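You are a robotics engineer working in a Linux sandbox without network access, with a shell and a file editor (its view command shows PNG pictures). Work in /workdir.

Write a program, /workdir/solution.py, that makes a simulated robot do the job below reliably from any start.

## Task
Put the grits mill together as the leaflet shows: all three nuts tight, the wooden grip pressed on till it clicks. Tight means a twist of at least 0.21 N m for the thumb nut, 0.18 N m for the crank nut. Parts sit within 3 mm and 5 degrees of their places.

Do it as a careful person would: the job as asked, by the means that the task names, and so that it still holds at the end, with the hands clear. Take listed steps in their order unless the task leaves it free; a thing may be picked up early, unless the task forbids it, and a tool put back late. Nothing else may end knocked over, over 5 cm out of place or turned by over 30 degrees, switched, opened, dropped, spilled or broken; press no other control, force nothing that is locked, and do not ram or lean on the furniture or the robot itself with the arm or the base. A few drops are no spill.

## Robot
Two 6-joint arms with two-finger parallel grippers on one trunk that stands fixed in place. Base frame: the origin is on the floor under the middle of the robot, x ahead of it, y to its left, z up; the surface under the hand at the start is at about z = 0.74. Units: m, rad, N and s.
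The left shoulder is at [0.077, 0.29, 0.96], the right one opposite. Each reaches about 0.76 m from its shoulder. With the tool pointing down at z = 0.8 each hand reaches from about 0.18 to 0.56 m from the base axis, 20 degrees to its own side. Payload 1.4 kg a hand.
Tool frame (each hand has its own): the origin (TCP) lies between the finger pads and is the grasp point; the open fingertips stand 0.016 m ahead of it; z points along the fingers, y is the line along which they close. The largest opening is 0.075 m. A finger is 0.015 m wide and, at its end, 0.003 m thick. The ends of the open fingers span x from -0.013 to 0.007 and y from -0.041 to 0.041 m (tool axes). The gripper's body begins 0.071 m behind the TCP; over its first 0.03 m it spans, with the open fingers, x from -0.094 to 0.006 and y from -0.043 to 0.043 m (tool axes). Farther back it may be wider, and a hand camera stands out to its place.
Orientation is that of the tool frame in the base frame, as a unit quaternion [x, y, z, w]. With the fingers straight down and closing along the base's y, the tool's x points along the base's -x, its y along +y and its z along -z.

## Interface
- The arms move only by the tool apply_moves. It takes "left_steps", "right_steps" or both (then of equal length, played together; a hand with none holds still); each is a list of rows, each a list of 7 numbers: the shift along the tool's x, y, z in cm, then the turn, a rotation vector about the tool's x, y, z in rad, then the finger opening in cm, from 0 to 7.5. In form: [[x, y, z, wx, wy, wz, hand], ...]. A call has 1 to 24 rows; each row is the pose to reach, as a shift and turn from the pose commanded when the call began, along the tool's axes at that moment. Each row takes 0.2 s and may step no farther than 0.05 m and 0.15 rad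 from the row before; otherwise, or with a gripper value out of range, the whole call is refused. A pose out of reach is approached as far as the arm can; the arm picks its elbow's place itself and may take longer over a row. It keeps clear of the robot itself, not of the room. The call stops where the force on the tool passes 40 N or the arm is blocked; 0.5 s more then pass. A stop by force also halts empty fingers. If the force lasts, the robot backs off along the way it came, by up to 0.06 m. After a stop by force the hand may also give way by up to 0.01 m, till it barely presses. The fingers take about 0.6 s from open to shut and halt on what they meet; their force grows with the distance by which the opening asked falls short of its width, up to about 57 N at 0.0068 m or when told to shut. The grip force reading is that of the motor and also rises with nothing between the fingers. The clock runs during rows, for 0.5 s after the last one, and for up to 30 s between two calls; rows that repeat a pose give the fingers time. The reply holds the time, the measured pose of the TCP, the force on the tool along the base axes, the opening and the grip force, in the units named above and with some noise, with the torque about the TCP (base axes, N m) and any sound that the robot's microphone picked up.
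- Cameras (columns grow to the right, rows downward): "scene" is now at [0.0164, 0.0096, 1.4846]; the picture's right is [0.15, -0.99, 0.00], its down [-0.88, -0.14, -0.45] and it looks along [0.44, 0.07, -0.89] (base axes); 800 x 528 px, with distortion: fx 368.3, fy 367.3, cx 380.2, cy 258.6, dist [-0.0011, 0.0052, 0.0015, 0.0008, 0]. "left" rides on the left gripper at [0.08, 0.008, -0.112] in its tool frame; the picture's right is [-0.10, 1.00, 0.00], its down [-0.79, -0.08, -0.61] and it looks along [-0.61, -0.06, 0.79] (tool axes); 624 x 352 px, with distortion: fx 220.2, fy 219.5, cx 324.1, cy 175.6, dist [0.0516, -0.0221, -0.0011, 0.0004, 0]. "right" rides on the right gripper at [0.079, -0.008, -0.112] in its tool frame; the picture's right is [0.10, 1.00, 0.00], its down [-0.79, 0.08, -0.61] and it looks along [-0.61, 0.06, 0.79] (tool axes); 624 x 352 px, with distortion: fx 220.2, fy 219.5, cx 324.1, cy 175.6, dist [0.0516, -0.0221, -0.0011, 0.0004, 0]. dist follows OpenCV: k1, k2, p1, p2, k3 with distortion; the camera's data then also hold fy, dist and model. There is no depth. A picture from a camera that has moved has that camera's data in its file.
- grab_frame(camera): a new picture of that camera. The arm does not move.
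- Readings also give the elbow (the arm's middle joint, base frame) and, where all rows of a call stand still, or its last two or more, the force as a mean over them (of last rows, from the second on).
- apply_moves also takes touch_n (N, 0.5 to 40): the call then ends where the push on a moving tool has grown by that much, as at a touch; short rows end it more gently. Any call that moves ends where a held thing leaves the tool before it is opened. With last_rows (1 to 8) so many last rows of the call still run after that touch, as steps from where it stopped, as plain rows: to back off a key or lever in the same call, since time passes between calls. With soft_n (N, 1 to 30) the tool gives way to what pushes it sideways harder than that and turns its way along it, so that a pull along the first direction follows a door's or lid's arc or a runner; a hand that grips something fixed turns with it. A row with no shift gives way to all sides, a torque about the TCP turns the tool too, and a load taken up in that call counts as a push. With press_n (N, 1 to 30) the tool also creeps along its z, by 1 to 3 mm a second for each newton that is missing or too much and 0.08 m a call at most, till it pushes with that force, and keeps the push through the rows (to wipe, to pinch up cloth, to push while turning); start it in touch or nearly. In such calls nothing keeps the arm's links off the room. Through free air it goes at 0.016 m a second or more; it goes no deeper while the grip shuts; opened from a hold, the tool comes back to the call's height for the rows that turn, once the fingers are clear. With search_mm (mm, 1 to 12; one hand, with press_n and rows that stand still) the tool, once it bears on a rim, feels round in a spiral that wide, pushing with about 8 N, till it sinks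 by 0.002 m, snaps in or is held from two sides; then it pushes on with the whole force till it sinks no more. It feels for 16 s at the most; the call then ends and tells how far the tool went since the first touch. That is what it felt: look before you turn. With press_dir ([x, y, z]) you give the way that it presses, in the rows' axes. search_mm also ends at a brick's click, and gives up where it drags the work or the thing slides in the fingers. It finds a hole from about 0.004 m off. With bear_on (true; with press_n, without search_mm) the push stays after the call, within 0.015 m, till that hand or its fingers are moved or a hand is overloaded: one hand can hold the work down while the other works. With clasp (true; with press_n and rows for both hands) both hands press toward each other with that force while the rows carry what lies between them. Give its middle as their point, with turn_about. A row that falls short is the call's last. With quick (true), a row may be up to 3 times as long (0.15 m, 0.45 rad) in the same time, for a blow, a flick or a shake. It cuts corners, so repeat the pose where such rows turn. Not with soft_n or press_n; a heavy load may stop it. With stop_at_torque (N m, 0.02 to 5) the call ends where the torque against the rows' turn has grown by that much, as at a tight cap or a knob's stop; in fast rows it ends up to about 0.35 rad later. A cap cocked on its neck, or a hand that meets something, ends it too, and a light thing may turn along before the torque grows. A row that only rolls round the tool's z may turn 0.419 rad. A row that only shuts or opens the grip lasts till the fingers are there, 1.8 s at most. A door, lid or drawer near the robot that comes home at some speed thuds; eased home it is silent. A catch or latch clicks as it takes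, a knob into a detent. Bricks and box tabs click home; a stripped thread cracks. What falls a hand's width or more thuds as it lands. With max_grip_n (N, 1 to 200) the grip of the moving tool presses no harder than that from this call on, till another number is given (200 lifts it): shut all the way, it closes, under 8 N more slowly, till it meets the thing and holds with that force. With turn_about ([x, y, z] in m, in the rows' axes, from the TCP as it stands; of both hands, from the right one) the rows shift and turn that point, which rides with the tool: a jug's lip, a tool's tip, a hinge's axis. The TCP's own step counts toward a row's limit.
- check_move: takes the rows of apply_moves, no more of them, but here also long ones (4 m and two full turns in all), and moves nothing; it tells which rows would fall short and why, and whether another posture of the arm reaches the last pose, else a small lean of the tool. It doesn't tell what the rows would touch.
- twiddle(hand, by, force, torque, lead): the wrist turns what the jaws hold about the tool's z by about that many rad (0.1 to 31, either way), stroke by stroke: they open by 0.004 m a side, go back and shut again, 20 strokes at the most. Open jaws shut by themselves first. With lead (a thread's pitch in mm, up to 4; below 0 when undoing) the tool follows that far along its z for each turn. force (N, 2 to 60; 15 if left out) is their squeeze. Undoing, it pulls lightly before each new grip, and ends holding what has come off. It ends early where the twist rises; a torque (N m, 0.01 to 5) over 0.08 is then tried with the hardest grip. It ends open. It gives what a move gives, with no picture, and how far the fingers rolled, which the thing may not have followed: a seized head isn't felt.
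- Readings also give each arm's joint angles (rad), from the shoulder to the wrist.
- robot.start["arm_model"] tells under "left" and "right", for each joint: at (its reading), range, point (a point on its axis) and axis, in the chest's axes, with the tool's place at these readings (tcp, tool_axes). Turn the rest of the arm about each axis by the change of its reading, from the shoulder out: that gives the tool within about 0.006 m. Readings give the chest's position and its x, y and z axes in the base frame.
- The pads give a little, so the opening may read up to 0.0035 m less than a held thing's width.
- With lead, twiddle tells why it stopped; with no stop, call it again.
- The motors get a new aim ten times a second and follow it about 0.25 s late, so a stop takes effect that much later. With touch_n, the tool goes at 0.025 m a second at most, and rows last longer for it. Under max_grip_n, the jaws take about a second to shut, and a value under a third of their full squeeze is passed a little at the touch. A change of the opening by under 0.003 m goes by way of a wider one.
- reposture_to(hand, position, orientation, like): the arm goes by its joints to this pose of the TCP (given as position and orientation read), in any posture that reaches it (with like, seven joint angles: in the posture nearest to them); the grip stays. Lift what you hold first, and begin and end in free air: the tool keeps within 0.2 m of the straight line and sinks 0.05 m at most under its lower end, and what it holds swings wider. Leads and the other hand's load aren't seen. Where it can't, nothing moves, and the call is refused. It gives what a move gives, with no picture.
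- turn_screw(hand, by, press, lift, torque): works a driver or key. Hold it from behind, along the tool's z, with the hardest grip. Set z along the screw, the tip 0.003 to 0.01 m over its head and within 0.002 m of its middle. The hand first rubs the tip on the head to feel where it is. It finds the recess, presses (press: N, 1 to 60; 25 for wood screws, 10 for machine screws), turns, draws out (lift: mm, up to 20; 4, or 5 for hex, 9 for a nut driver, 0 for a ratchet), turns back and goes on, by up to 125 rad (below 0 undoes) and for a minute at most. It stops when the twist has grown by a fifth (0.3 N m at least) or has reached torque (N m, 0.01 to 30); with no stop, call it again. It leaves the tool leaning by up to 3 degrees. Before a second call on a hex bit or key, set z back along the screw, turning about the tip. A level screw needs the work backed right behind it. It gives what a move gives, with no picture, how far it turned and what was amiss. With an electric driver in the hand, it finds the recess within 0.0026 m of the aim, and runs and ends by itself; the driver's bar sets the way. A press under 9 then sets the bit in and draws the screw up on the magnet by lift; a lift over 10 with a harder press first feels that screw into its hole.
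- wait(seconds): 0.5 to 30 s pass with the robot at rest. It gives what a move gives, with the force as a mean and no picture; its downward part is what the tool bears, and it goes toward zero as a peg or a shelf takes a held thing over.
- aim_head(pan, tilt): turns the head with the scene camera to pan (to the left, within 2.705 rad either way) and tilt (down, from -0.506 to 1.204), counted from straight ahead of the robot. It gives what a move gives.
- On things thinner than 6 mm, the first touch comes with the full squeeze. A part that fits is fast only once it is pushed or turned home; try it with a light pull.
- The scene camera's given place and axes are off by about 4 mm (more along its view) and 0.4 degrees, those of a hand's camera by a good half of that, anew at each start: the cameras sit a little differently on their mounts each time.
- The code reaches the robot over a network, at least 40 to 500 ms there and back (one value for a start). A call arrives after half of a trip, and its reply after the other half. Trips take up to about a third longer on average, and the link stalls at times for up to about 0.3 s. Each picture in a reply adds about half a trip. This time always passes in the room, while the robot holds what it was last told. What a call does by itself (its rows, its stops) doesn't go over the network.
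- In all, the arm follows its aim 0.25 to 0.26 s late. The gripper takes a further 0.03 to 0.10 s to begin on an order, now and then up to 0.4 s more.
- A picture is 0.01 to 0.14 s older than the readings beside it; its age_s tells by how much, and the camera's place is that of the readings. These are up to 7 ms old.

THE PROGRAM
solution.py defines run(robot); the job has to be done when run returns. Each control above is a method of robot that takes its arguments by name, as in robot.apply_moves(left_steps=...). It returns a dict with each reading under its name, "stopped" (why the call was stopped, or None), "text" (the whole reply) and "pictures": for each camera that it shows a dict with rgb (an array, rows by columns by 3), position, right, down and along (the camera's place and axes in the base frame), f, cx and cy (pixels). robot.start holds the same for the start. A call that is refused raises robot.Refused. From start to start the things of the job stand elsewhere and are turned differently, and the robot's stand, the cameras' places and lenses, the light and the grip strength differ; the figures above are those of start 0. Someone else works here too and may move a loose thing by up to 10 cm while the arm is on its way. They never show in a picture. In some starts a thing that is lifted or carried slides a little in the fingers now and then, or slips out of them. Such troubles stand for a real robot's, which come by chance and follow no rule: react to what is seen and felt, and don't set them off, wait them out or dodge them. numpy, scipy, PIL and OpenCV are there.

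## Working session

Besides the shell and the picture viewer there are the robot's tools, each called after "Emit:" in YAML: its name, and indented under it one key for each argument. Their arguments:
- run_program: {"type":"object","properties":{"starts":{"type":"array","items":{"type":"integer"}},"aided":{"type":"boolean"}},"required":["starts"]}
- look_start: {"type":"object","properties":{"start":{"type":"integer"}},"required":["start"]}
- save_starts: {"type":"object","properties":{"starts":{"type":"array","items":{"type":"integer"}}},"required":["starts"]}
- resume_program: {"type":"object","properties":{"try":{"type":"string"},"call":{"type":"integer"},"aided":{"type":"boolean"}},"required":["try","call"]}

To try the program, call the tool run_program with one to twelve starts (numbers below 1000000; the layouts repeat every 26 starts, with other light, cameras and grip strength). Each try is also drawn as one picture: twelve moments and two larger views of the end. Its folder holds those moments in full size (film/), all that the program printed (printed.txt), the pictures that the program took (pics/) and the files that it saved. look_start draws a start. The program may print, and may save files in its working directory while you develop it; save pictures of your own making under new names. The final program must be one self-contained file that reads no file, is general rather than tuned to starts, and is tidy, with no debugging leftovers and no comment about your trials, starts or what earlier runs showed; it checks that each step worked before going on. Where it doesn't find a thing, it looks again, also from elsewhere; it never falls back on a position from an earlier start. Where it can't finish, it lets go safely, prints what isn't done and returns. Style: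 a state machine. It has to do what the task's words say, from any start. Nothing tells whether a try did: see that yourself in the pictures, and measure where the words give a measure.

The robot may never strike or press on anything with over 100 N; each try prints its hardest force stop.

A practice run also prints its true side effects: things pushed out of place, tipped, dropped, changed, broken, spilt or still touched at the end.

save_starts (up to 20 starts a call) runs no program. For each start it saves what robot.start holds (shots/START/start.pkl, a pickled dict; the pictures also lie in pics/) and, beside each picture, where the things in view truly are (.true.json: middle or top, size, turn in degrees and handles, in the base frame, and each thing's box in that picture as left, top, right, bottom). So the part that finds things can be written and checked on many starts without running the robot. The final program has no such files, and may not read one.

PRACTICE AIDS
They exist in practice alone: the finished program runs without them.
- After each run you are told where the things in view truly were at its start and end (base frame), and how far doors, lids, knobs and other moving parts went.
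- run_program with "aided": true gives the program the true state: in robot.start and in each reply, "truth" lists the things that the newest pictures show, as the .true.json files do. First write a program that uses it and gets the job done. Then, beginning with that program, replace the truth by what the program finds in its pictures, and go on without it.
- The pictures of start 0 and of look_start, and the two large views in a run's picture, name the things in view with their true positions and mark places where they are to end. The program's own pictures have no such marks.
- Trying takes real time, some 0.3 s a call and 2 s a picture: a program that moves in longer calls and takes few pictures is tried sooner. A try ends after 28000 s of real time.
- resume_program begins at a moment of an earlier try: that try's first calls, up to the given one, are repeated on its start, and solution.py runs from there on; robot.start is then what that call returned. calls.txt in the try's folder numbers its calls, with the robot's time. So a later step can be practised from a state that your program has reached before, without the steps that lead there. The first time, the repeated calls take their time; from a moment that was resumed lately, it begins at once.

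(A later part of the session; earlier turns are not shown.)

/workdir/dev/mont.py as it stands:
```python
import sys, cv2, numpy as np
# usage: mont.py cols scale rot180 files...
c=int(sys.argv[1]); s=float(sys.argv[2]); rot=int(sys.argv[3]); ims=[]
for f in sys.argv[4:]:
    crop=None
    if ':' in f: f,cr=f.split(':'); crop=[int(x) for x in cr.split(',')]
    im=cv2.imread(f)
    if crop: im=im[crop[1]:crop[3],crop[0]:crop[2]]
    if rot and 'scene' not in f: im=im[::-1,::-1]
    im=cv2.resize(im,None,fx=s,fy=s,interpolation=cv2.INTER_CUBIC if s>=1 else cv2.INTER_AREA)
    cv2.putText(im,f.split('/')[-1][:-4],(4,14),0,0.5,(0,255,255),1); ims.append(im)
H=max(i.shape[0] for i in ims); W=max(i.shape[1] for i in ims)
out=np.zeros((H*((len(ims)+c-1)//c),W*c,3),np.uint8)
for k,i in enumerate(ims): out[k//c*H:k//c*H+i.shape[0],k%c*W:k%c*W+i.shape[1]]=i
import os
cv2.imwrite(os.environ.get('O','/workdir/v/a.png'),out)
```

View /workdir/v/a.png

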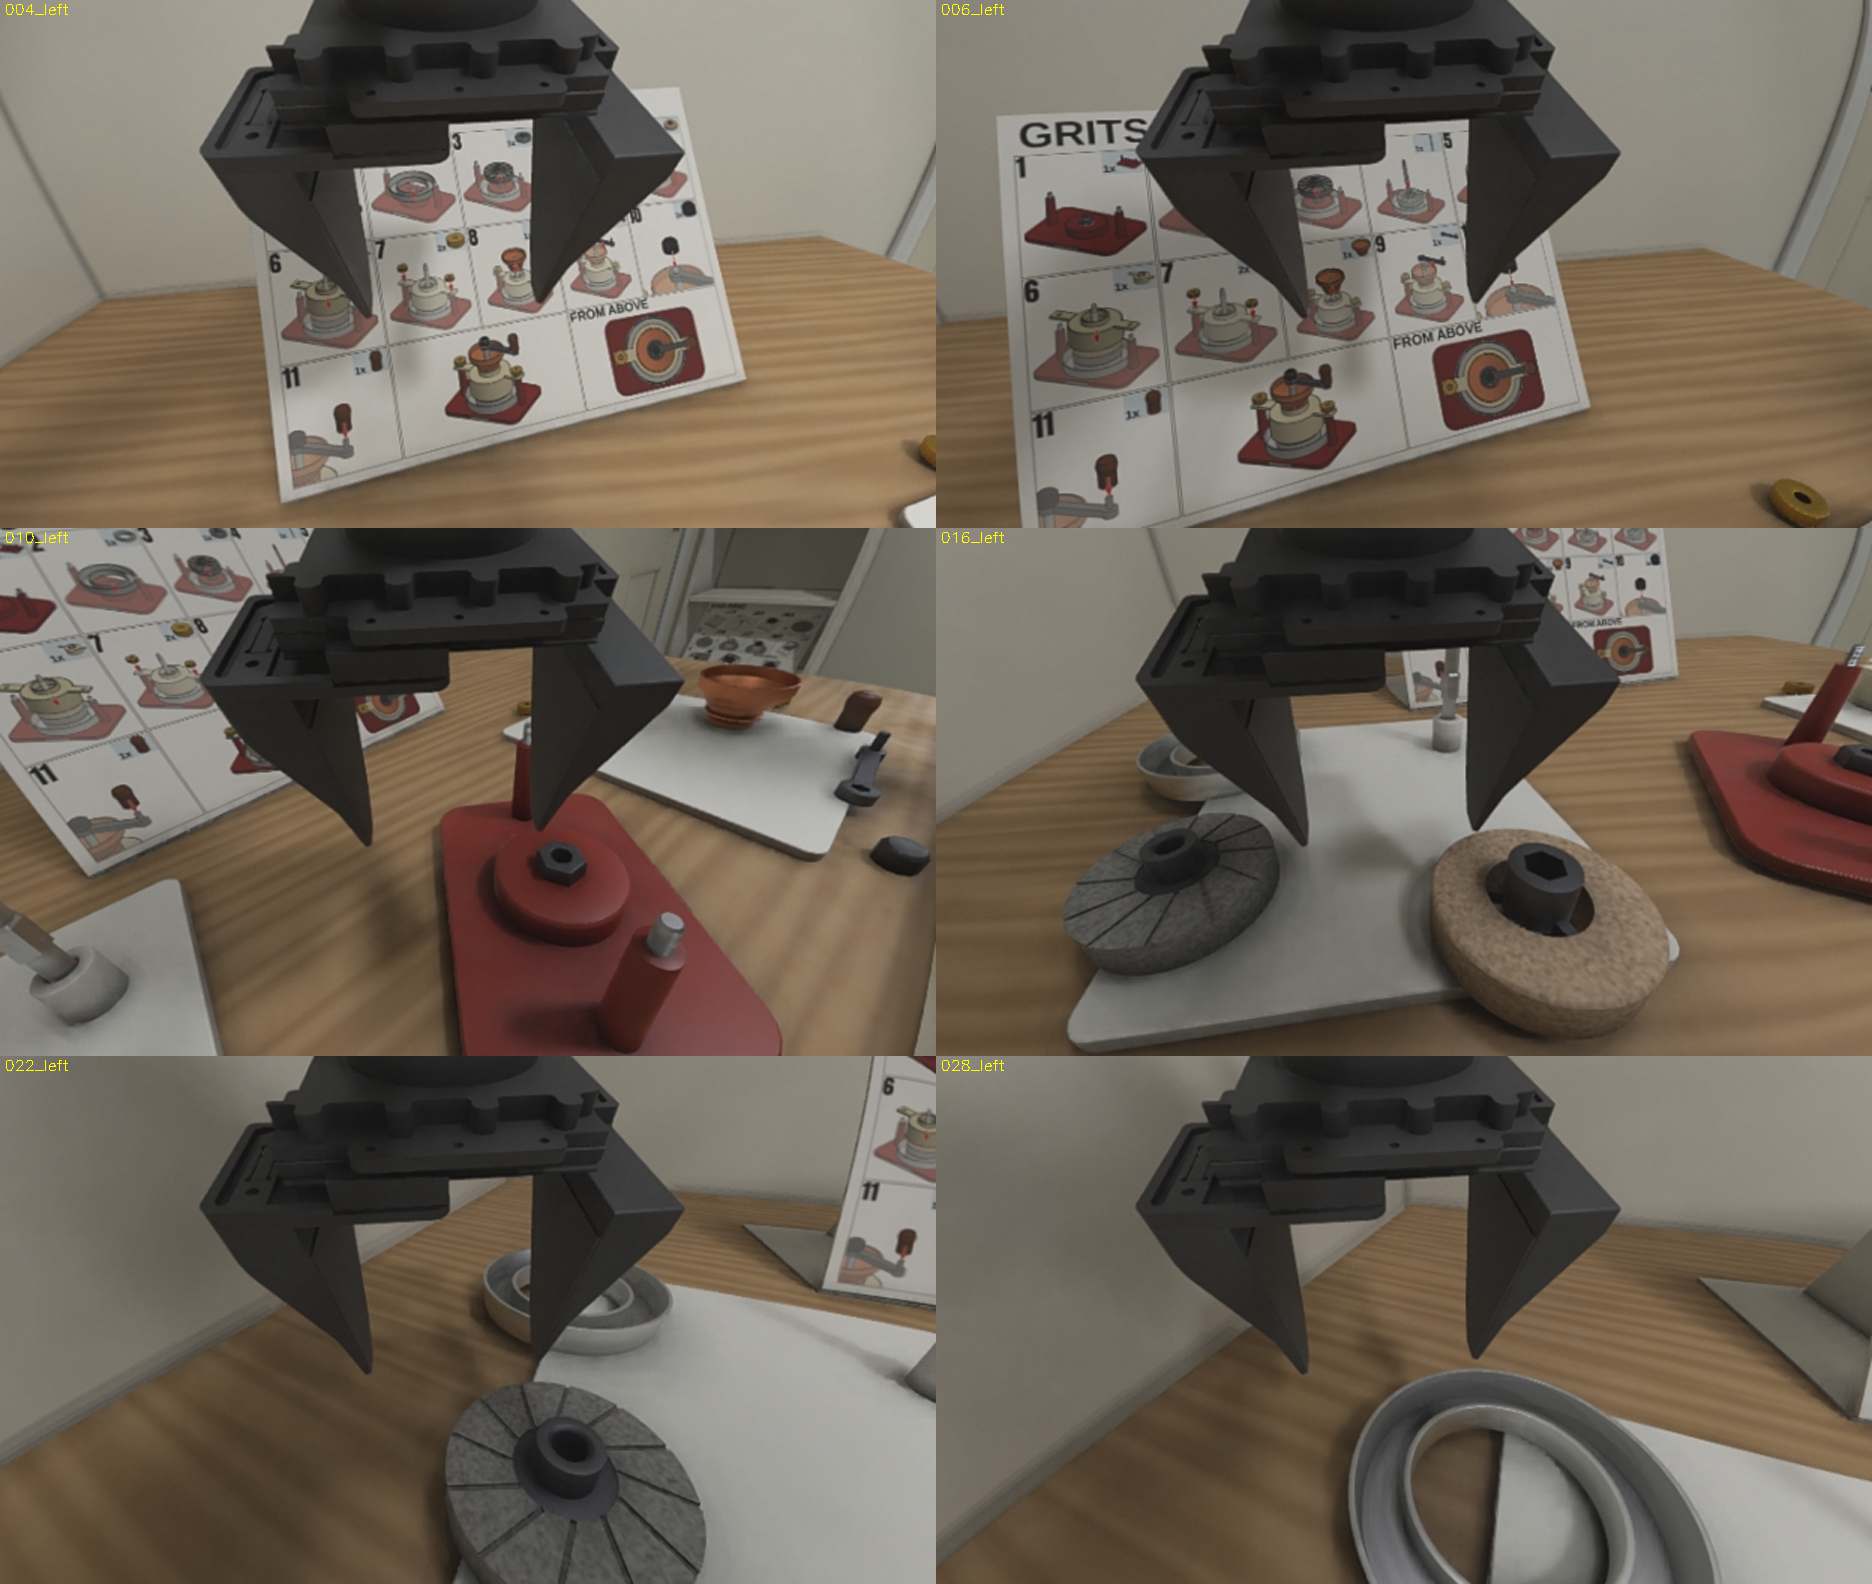

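```bash
cd /workdir; which gcc cc g++ clang; python3 --version; python3 - <<'EOF'
import pkgutil
print([m.name for m in pkgutil.iter_modules() if 'site-packages' in str(m.module_finder) or 'dist-packages' in str(m.module_finder)])
import cv2
print([l for l in cv2.getBuildInformation().split('\n') if 'To be built' in l])
EOF
lscpu | grep -E "Model name|Flags" | cut -c1-600
cat > dev/kin.py <<'EOF'
import numpy as np
from scipy.spatial.transform import Rotation as Rot
SIDE={'left':1.0,'right':-1.0}
UPPER,FORE,BEND,DROP,HAND,CRANKED=0.264,0.25224,0.24017,0.074,0.1664,0.044
QMIN=np.array([-2.583,-1.535,0.035,-1.535,0.035,-2.059]); QMAX=np.array([3.019,2.059,3.054,1.535,3.106,2.059])
def rx(a): c,s=np.cos(a),np.sin(a); return np.array([[1,0,0],[0,c,-s],[0,s,c]])
def ry(a): c,s=np.cos(a),np.sin(a); return np.array([[c,0,s],[0,1,0],[-s,0,c]])
def rz(a): c,s=np.cos(a),np.sin(a); return np.array([[c,-s,0],[s,c,0],[0,0,1]])
def mk(R=None,p=(0,0,0)):
    T=np.eye(4); T[:3,3]=p
    if R is not None: T[:3,:3]=R
    return T
def fk(h,q):
    s=SIDE[h]
    T=mk(rz(-s*q[0]),(0.06,0.3*s,0.96))@mk(ry(q[1]),(0.02,0,0))@mk(ry(q[2]),(0,0,UPPER))@mk(ry(q[3]),(-0.06,0,0.245))
    return T@mk(rx(-s*(q[4]-np.pi/2)),(0,0,DROP))@mk(rz(-s*q[5]))@mk(None,(CRANKED,0,HAND))
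def ik(h,T):
    s=SIDE[h]; W=T[:3,:3]@[-CRANKED,0,-HAND]+T[:3,3]-[0.06,0.3*s,0.96]
    az=np.arctan2(W[1],W[0]); R=rz(-az)@T[:3,:3]
    pitch=np.arctan2(R[0,2],R[2,2])%(2*np.pi); lean=-np.arcsin(np.clip(R[1,2],-1,1)); roll=np.arctan2(R[1,0],R[1,1])
    r=np.hypot(W[0],W[1])-0.02-DROP*np.sin(pitch); z=W[2]-DROP*np.cos(pitch)
    c=(r*r+z*z-UPPER**2-FORE**2)/(2*UPPER*FORE)
    if abs(c)>1: return None
    e=np.arccos(c); q2=np.arctan2(r,z)-np.arctan2(FORE*np.sin(e),UPPER+FORE*c); q3=e+BEND
    return np.array([-s*az,q2,q3,pitch-q2-q3,np.pi/2-s*lean,-s*roll])
def margin(h,T):
    q=ik(h,T)
    if q is None: return -1.
    return min((q-QMIN).min(),(QMAX-q).min(),(q[2]-BEND-0.15)/2)
EOF
python3 - <<'EOF'
import sys; sys.path.insert(0,'dev')
from kin import *
import pickle
for i in [0,1,3,10,15,19]:
    d=pickle.load(open(f'shots/{i}/start.pkl','rb'))
    for h in SIDE:
        m=d['arm_model'][h]; q=np.delete(m['at'],2); T=fk(h,q)
        print(i,h,((T[:3,3]-[0,0,0.96]-m['tcp'])*1000).round(1),np.abs(T[:3,:3].T-m['tool_axes']).max().round(4),np.abs(ik(h,T)-q).max().round(5), ((T[:3,3]-d[h+'_position'])*1000).round(1), d['chest position'],end=' ')
        c=d['pictures'][h]; R=Rot.from_quat(d[h+'_orientation']).as_matrix()
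        print((R.T@(c['position']-d[h+'_position'])).round(4), (T[:3,:3].T@c['along']).round(3), c['cx'],c['cy'],c['dist'][0])
EOF
```

```text
Python 3.13.15
['OpenGL', 'PIL', 'absl', 'etils', 'fsspec', 'glfw', 'importlib_resources', 'mujoco', 'numpy', 'scipy', 'typing_extensions', 'zipp']
['    To be built:                 calib3d core dnn features2d flann gapi highgui imgcodecs imgproc ml objdetect photo python3 stitching video videoio']
0 left [ 0.   0.  -0.1] 0.0001 0.0 [ 0.   0.  -0.1] [-0.0001, -0.0001, 0.9601] [ 0.0787  0.0071 -0.1125] [-0.611 -0.058  0.79 ] 324.1 175.6 0.0516
0 right [-0.   0.  -0.1] 0.0001 0.0 [-0.2 -0.2  0. ] [-0.0001, -0.0001, 0.9601] [ 0.0792 -0.0071 -0.1126] [-0.611  0.061  0.79 ] 324.1 175.6 0.0516
1 left [-0.1 -0.  -0.1] 0.0001 0.0 [ 0.  -0.2 -0.1] [-0.0, -0.0002, 0.96] [ 0.0789  0.007  -0.1124] [-0.609 -0.059  0.791] 324.1 175.6 0.0516
1 right [-0.   0.  -0.1] 0.0001 0.0 [-0.  -0.1 -0.1] [-0.0, -0.0002, 0.96] [ 0.0789 -0.0071 -0.1125] [-0.609  0.06   0.791] 324.1 175.6 0.0516
3 left [-0.  -0.  -0.1] 0.0001 0.0 [-0.  -0.3 -0. ] [-0.0001, 0.0001, 0.96] [ 0.0784  0.0074 -0.1129] [-0.61 -0.06  0.79] 324.1 175.6 0.0516
3 right [ 0.  -0.  -0.1] 0.0002 0.0 [-0.2 -0.2 -0.1] [-0.0001, 0.0001, 0.96] [ 0.08   -0.0069 -0.1124] [-0.609  0.059  0.791] 324.1 175.6 0.0516
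10 left [-0.  -0.  -0.1] 0.0002 0.0 [ 0.2 -0.  -0.2] [0.0001, -0.0001, 0.9599] [ 0.0787  0.0085 -0.1126] [-0.609 -0.06   0.791] 324.1 175.6 0.0516
10 right [ 0.  -0.  -0.1] 0.0002 0.0 [-0.2 -0.1 -0.2] [0.0001, -0.0001, 0.9599] [ 0.0806 -0.0072 -0.1127] [-0.609  0.059  0.791] 324.1 175.6 0.0516
15 left [-0.  -0.  -0.1] 0.0001 0.0 [-0.  -0.  -0.1] [-0.0001, -0.0, 0.96] [ 0.0785  0.0072 -0.1127] [-0.609 -0.061  0.791] 324.1 175.6 0.0516
15 right [-0.   0.  -0.1] 0.0001 0.0 [-0.  -0.1  0.1] [-0.0001, -0.0, 0.96] [ 0.0795 -0.0067 -0.1126] [-0.608  0.058  0.791] 324.1 175.6 0.0516
19 left [ 0.   0.  -0.1] 0.0001 0.0 [ 0.1 -0.1 -0.1] [0.0, 0.0001, 0.96] [ 0.0787  0.0074 -0.1125] [-0.609 -0.06   0.791] 324.1 175.6 0.0516
19 right [-0.  0. -0.] 0.0002 0.0 [-0.  -0.2 -0.1] [0.0, 0.0001, 0.96] [ 0.0791 -0.0071 -0.1125] [-0.609  0.059  0.791] 324.1 175.6 0.0516which: no gcc in (/usr/local/sbin:/usr/local/bin:/usr/sbin:/usr/bin:/sbin:/bin)
which: no cc in (/usr/local/sbin:/usr/local/bin:/usr/sbin:/usr/bin:/sbin:/bin)
which: no g++ in (/usr/local/sbin:/usr/local/bin:/usr/sbin:/usr/bin:/sbin:/bin)
which: no clang in (/usr/local/sbin:/usr/local/bin:/usr/sbin:/usr/bin:/sbin:/bin)
bash: lscpu: command not found
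```

```bash
cd /workdir; cat dev/kin.py > dev/lib1.py; cat >> dev/lib1.py <<'EOF'
import time, pickle
np.set_printoptions(suppress=True, linewidth=200)
def joints(r,h): return np.delete(r[h+'_joint angles'],2)
def pose(r, h):
    return mk(fk(h,joints(r,h))[:3,:3], r[h+'_position'])
def down(p, yaw=0., pitch=0., roll=0.): return mk(rz(yaw)@ry(np.pi-pitch)@rx(roll),p)
def rv(R): return Rot.from_matrix(R[:3,:3]).as_rotvec()
def ex(v): return Rot.from_rotvec(v).as_matrix()
LOG=[]
class Arm:
    def __init__(s, robot, h):
        s.robot=robot; s.h=h; s.cmd=pose(robot.start,h); s.w=7.5; s.r=robot.start
    def go(s, T, w=None, v=0.03, om=0.12, hold=1, tag='', **kw):
        if margin(s.h,T)<0.01: print('UNREACH',tag,T[:3,3],ik(s.h,T)); return None
        if w is not None: s.w=w
        while True:
            D=np.linalg.inv(s.cmd)@T; a=rv(D); t=D[:3,3]
            n=int(max(1,np.ceil(np.linalg.norm(t)/v),np.ceil(np.linalg.norm(a)/om)))
            m=min(n,24-hold)
            rows=[[*(t*100*i/n),*(a*i/n),s.w] for i in range(1,m+1)]
            if m==n: rows+= [rows[-1]]*hold
            r=s.robot.apply_moves(**{s.h+'_steps':[[float(x) for x in b] for b in rows]},**kw)
            s.cmd=s.cmd@mk(ex(a*m/n),t*m/n); s.r=r
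            if m==n or r['stopped']: break
        s.show(tag)
        return r
    def show(s,tag=''):
        r=s.r; P=pose(r,s.h)
        LOG.append(dict(kind='move',h=s.h,tag=tag,cmd=s.cmd.copy(),r={k:v for k,v in r.items() if k!='pictures'}))
        print(s.h[0],tag,'t',r['t'],'cmd',s.cmd[:3,3].round(4),'err',((P[:3,3]-s.cmd[:3,3])*1000).round(1),np.degrees(rv(P[:3,:3]@s.cmd[:3,:3].T)).round(1),'F',r[s.h+'_wrist_force'],r[s.h+'_torque'],'g',r[s.h+'_grip_width'],r[s.h+'_grip_force'],r['stopped'] or '')
    def by(s,d,**kw):
        T=s.cmd.copy(); T[:3,3]+=d; return s.go(T,**kw)
    def pic(s,tag='',c=None):
        c=c or s.h; r=s.robot.grab_frame(camera=c)
        LOG.append(dict(kind='pic',h=c,tag=tag,pic=r['pictures'][c],truth=r.get('truth'),r={k:v for k,v in s.r.items() if k!='pictures'}))
        return r
def lookat(h, target, dist, yaw, pitch, a=(-0.35,0.93)):
    T=down([0,0,0],yaw,pitch); s=SIDE[h]
    c=np.array([0.08,0.008*s,-0.112]); a=np.array([a[0],-0.04*s,a[1]])
    T[:3,3]=np.array(target)-T[:3,:3]@(c+a*dist); return T
def truth(r,n): return [t for t in r['truth'] if t['name']==n]
def run(robot):
    try: main(robot)
    finally: pickle.dump(LOG,open('log.pkl','wb'))
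EOF
cat dev/lib1.py > solution.py; cat >> solution.py <<'EOF'
def main(robot):
    L=Arm(robot,'left'); R=Arm(robot,'right')
    tr={t['name']:np.array(t['centre']) for t in robot.start['truth'][::-1]}
    R.go(down([0.3,-0.45,0.95]))
    for A,items in [(L,[('grits mill base',-0.9,0.86),('runner stone',0,0.815),('bed stone',0.6,0.81),('meal pan',0.5,0.81)]),(R,[('stone case',0.2,0.84),('hopper',0,0.835),('mill crank',0,0.83),('crank grip',-0.5,0.83),('thumb nut',-0.8,0.78),('crank nut',0.8,0.78)])]:
        for n,yaw,z in items:
            for k,pit in enumerate((0.3,-0.3)):
                T=lookat(A.h,tr[n],0.13,yaw,pit); d=0.13
                while T[2,3]<z: d+=0.005; T=lookat(A.h,tr[n],d,yaw,pit)
                if k==0: U=T.copy(); U[2,3]=0.9; A.go(U)
                if A.go(T,tag=n): A.pic(n)
            A.by([0,0,0.9-A.cmd[2,3]])
        if A is L:
            for yaw,z in [(0,0.86),(0.7,0.86),(0,0.81)]:
                p=tr['mill spindle'].copy(); p[2]=z
                T=down(p,yaw,0.9); T[:3,3]+=rz(yaw)@[-0.03,-0.0,0.03]
                A.go(T,tag='spindle'); A.pic('spindle')
        A.go(down([0.3,0.45*SIDE[A.h],0.95]))
    L.pic('scene','scene')
EOF
cat > dev/dump.py <<'EOF'
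import sys,pickle,cv2,os,glob
d=sorted(glob.glob('/workdir/runs/%s*'%sys.argv[1]))[-1]
L=pickle.load(open(d+'/log.pkl','rb')); os.system('rm -rf /workdir/p; mkdir /workdir/p'); k=0
for e in L:
    if e['kind']=='pic':
        f='p/%02d_%s_%s.png'%(k,e['h'],e['tag'].replace(' ','')); cv2.imwrite('/workdir/'+f,e['pic']['rgb'][:,:,::-1]); k+=1; print(f,end=' ')
EOF
```

```text
(no output)
```

Emit:
run_program:
  starts: [0]
  aided: true

```text
start 0: the program ran to its end; ended at 79 s after 63 calls; force stops 0; side effects: none; picture: runs/004_start0/film.png
truly, at the start (base frame, m): grits mill base middle [0.347, 0.074, 0.789], turned -34.0 degrees; meal pan middle [0.474, 0.516, 0.761], turned 105.0 degrees; bed stone middle [0.317, 0.49, 0.767], turned 29.0 degrees; mill spindle middle [0.474, 0.313, 0.821], turned -89.0 degrees; runner stone middle [0.277, 0.324, 0.769], turned -77.0 degrees; stone case middle [0.483, -0.205, 0.779], turned -90.0 degrees; hopper middle [0.361, -0.27, 0.777], turned 153.0 degrees; mill crank middle [0.246, -0.216, 0.764], turned -89.0 degrees; thumb nut middle [0.344, -0.382, 0.747], turned 30.0 degrees; thumb nut middle [0.57, -0.164, 0.747], turned -134.0 degrees; crank nut middle [0.212, -0.122, 0.748], turned 1.0 degrees; crank grip middle [0.271, -0.326, 0.77], turned 6.0 degrees; white board middle [0.395, -0.205, 0.745], turned -90.0 degrees; white board middle [0.402, 0.392, 0.76], turned -89.0 degrees; leaflet middle [0.734, 0.133, 0.873], turned -82.0 degrees
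truly, at the end (base frame, m): grits mill base middle [0.347, 0.074, 0.789], turned -34.0 degrees; meal pan middle [0.474, 0.516, 0.761], turned 105.0 degrees; bed stone middle [0.317, 0.49, 0.767], turned 29.0 degrees; mill spindle middle [0.474, 0.313, 0.821], turned -89.0 degrees; runner stone middle [0.277, 0.324, 0.769], turned -77.0 degrees; stone case middle [0.483, -0.205, 0.779], turned -90.0 degrees; hopper middle [0.361, -0.27, 0.777], turned 153.0 degrees; mill crank middle [0.246, -0.216, 0.764], turned -89.0 degrees; thumb nut middle [0.344, -0.382, 0.747], turned 30.0 degrees; thumb nut middle [0.57, -0.164, 0.747], turned -134.0 degrees; crank nut middle [0.212, -0.122, 0.748], turned 1.0 degrees; crank grip middle [0.271, -0.326, 0.77], turned 6.0 degrees; white board middle [0.402, 0.392, 0.76], turned -89.0 degrees; white board middle [0.395, -0.205, 0.745], turned -90.0 degrees
 1.1 2. ] [-0.5 -1.3  0.2] F [-2.0, 0.1, -0.2] [-0.01, -0.01, 0.04] g 0.0751 0.1 
r  t 46.3 cmd [ 0.3927 -0.2698  0.9   ] err [ -2.3   0.8 -10.6] [-0.7  1.2  0.1] F [-0.6, 0.3, -1.3] [-0.01, -0.01, -0.03] g 0.0751 0.0 
r  t 48.2 cmd [ 0.2367 -0.2158  0.9   ] err [-0.9 -0.2  2.6] [0.1 0.7 0.7] F [0.6, -0.4, 0.3] [0.03, 0.05, 0.0] g 0.0751 0.0 
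r mill crank t 49.6 cmd [ 0.2367 -0.2158  0.8337] err [-1.1  0.1  3.8] [0.1 0.4 0.4] F [1.2, -0.2, 1.1] [-0.03, 0.01, 0.04] g 0.0751 0.1 
r mill crank t 51.5 cmd [ 0.2774 -0.216   0.8317] err [-0.3  0.4 -0.3] [-0.4 -1.2  0.1] F [-1.1, 0.5, 0.3] [-0.02, -0.04, -0.03] g 0.0751 0.0 
r  t 52.9 cmd [ 0.2774 -0.216   0.9   ] err [-1.7  0.  -6.3] [-0.8  0.5  0.1] F [-0.3, 0.1, -0.6] [0.01, -0.06, 0.02] g 0.0751 0.1 
r  t 55.1 cmd [ 0.2685 -0.324   0.9   ] err [-1.1  2.5  1.9] [0.6 0.8 1.1] F [1.3, 0.9, -0.3] [0.02, 0.03, 0.02] g 0.0751 0.1 
r crank grip t 56.5 cmd [ 0.2685 -0.324   0.8319] err [-0.4  2.   3.2] [0.5 0.4 1. ] F [-0.2, -0.5, 0.6] [0.02, 0.05, 0.05] g 0.0751 0.1 
r crank grip t 58.4 cmd [ 0.2989 -0.341   0.8328] err [ 0.4 -0.4 -0.2] [-0.9 -0.9  0. ] F [-2.5, 0.6, 0.6] [-0.02, -0.04, 0.01] g 0.0751 0.0 
r  t 59.8 cmd [ 0.2989 -0.341   0.9   ] err [-2.   1.  -6.9] [-0.3  0.8  0.1] F [0.5, 0.7, -0.7] [-0.02, -0.03, -0.01] g 0.0751 0.0 
r  t 61.8 cmd [ 0.3581 -0.3936  0.9   ] err [-0.6  3.6 -2.2] [0.8 1.5 1.2] F [1.9, -0.4, -0.2] [0.0, -0.01, 0.02] g 0.0751 0.0 
r thumb nut t 63.4 cmd [ 0.3581 -0.3936  0.7814] err [0.8 2.5 4.8] [0.4 0.3 0.8] F [0.0, 0.0, 0.7] [0.03, 0.0, 0.02] g 0.0751 0.0 
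r thumb nut t 65.3 cmd [ 0.3683 -0.4051  0.78  ] err [ 2.  -1.   1.9] [-1.3 -0.7 -0.2] F [-1.0, 1.4, 0.9] [-0.04, 0.06, -0.03] g 0.0751 0.0 
r  t 66.9 cmd [ 0.3683 -0.4051  0.9   ] err [-0.5  1.1 -9.5] [-0.3  1.  -0.1] F [0.8, 0.2, -0.3] [-0.02, -0.03, -0.03] g 0.0751 0.0 
r  t 70.7 cmd [ 0.2232 -0.1076  0.9   ] err [-1.1  0.3  1.1] [ 0.1  0.9 -0.4] F [0.6, 0.5, 1.0] [0.01, 0.04, -0.03] g 0.0751 0.0 
r crank nut t 72.1 cmd [ 0.2232 -0.1076  0.7824] err [-2.2 -0.  32.2] [ 0.2  0.5 -0.5] F [1.0, 1.1, 0.3] [0.0, 0.05, -0.01] g 0.0751 0.0 
r crank nut t 74.0 cmd [ 0.2343 -0.097   0.781 ] err [-0.5  0.5 29.7] [ 0.6 -1.2  0. ] F [-1.5, -0.7, 0.6] [-0.01, 0.0, 0.01] g 0.0751 0.0 
r  t 75.6 cmd [ 0.2343 -0.097   0.9   ] err [-0.5 -1.2 21.6] [-0.8 -0.1 -0. ] F [-0.5, -1.0, -0.8] [-0.04, -0.01, -0.02] g 0.0751 0.1 
r  t 79.0 cmd [ 0.3  -0.45  0.95] err [-2.6 -0.4 29.8] [-0.8 -0.1 -0.5] F [-1.5, 1.1, -1.2] [-0.01, 0.01, 0.01] g 0.0751 0.1
```

```bash
cd /workdir; python3 dev/dump.py 004; C=170,0,470,220; O=v/a.png python3 dev/mont.py 3 2.1 1 $(for f in p/0[0-9]* p/10*; do echo $f:$C; done); O=v/b.png python3 dev/mont.py 3 2.1 1 $(for f in p/1[1-9]* p/2[0-2]*; do echo $f:$C; done)
```

```text
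p/00_left_gritsmillbase.png p/01_left_runnerstone.png p/02_left_runnerstone.png p/03_left_bedstone.png p/04_left_bedstone.png p/05_left_mealpan.png p/06_left_spindle.png p/07_left_spindle.png p/08_left_spindle.png p/09_right_stonecase.png p/10_right_hopper.png p/11_right_hopper.png p/12_right_millcrank.png p/13_right_millcrank.png p/14_right_crankgrip.png p/15_right_crankgrip.png p/16_right_thumbnut.png p/17_right_thumbnut.png p/18_right_cranknut.png p/19_right_cranknut.png p/20_scene_scene.png 
```

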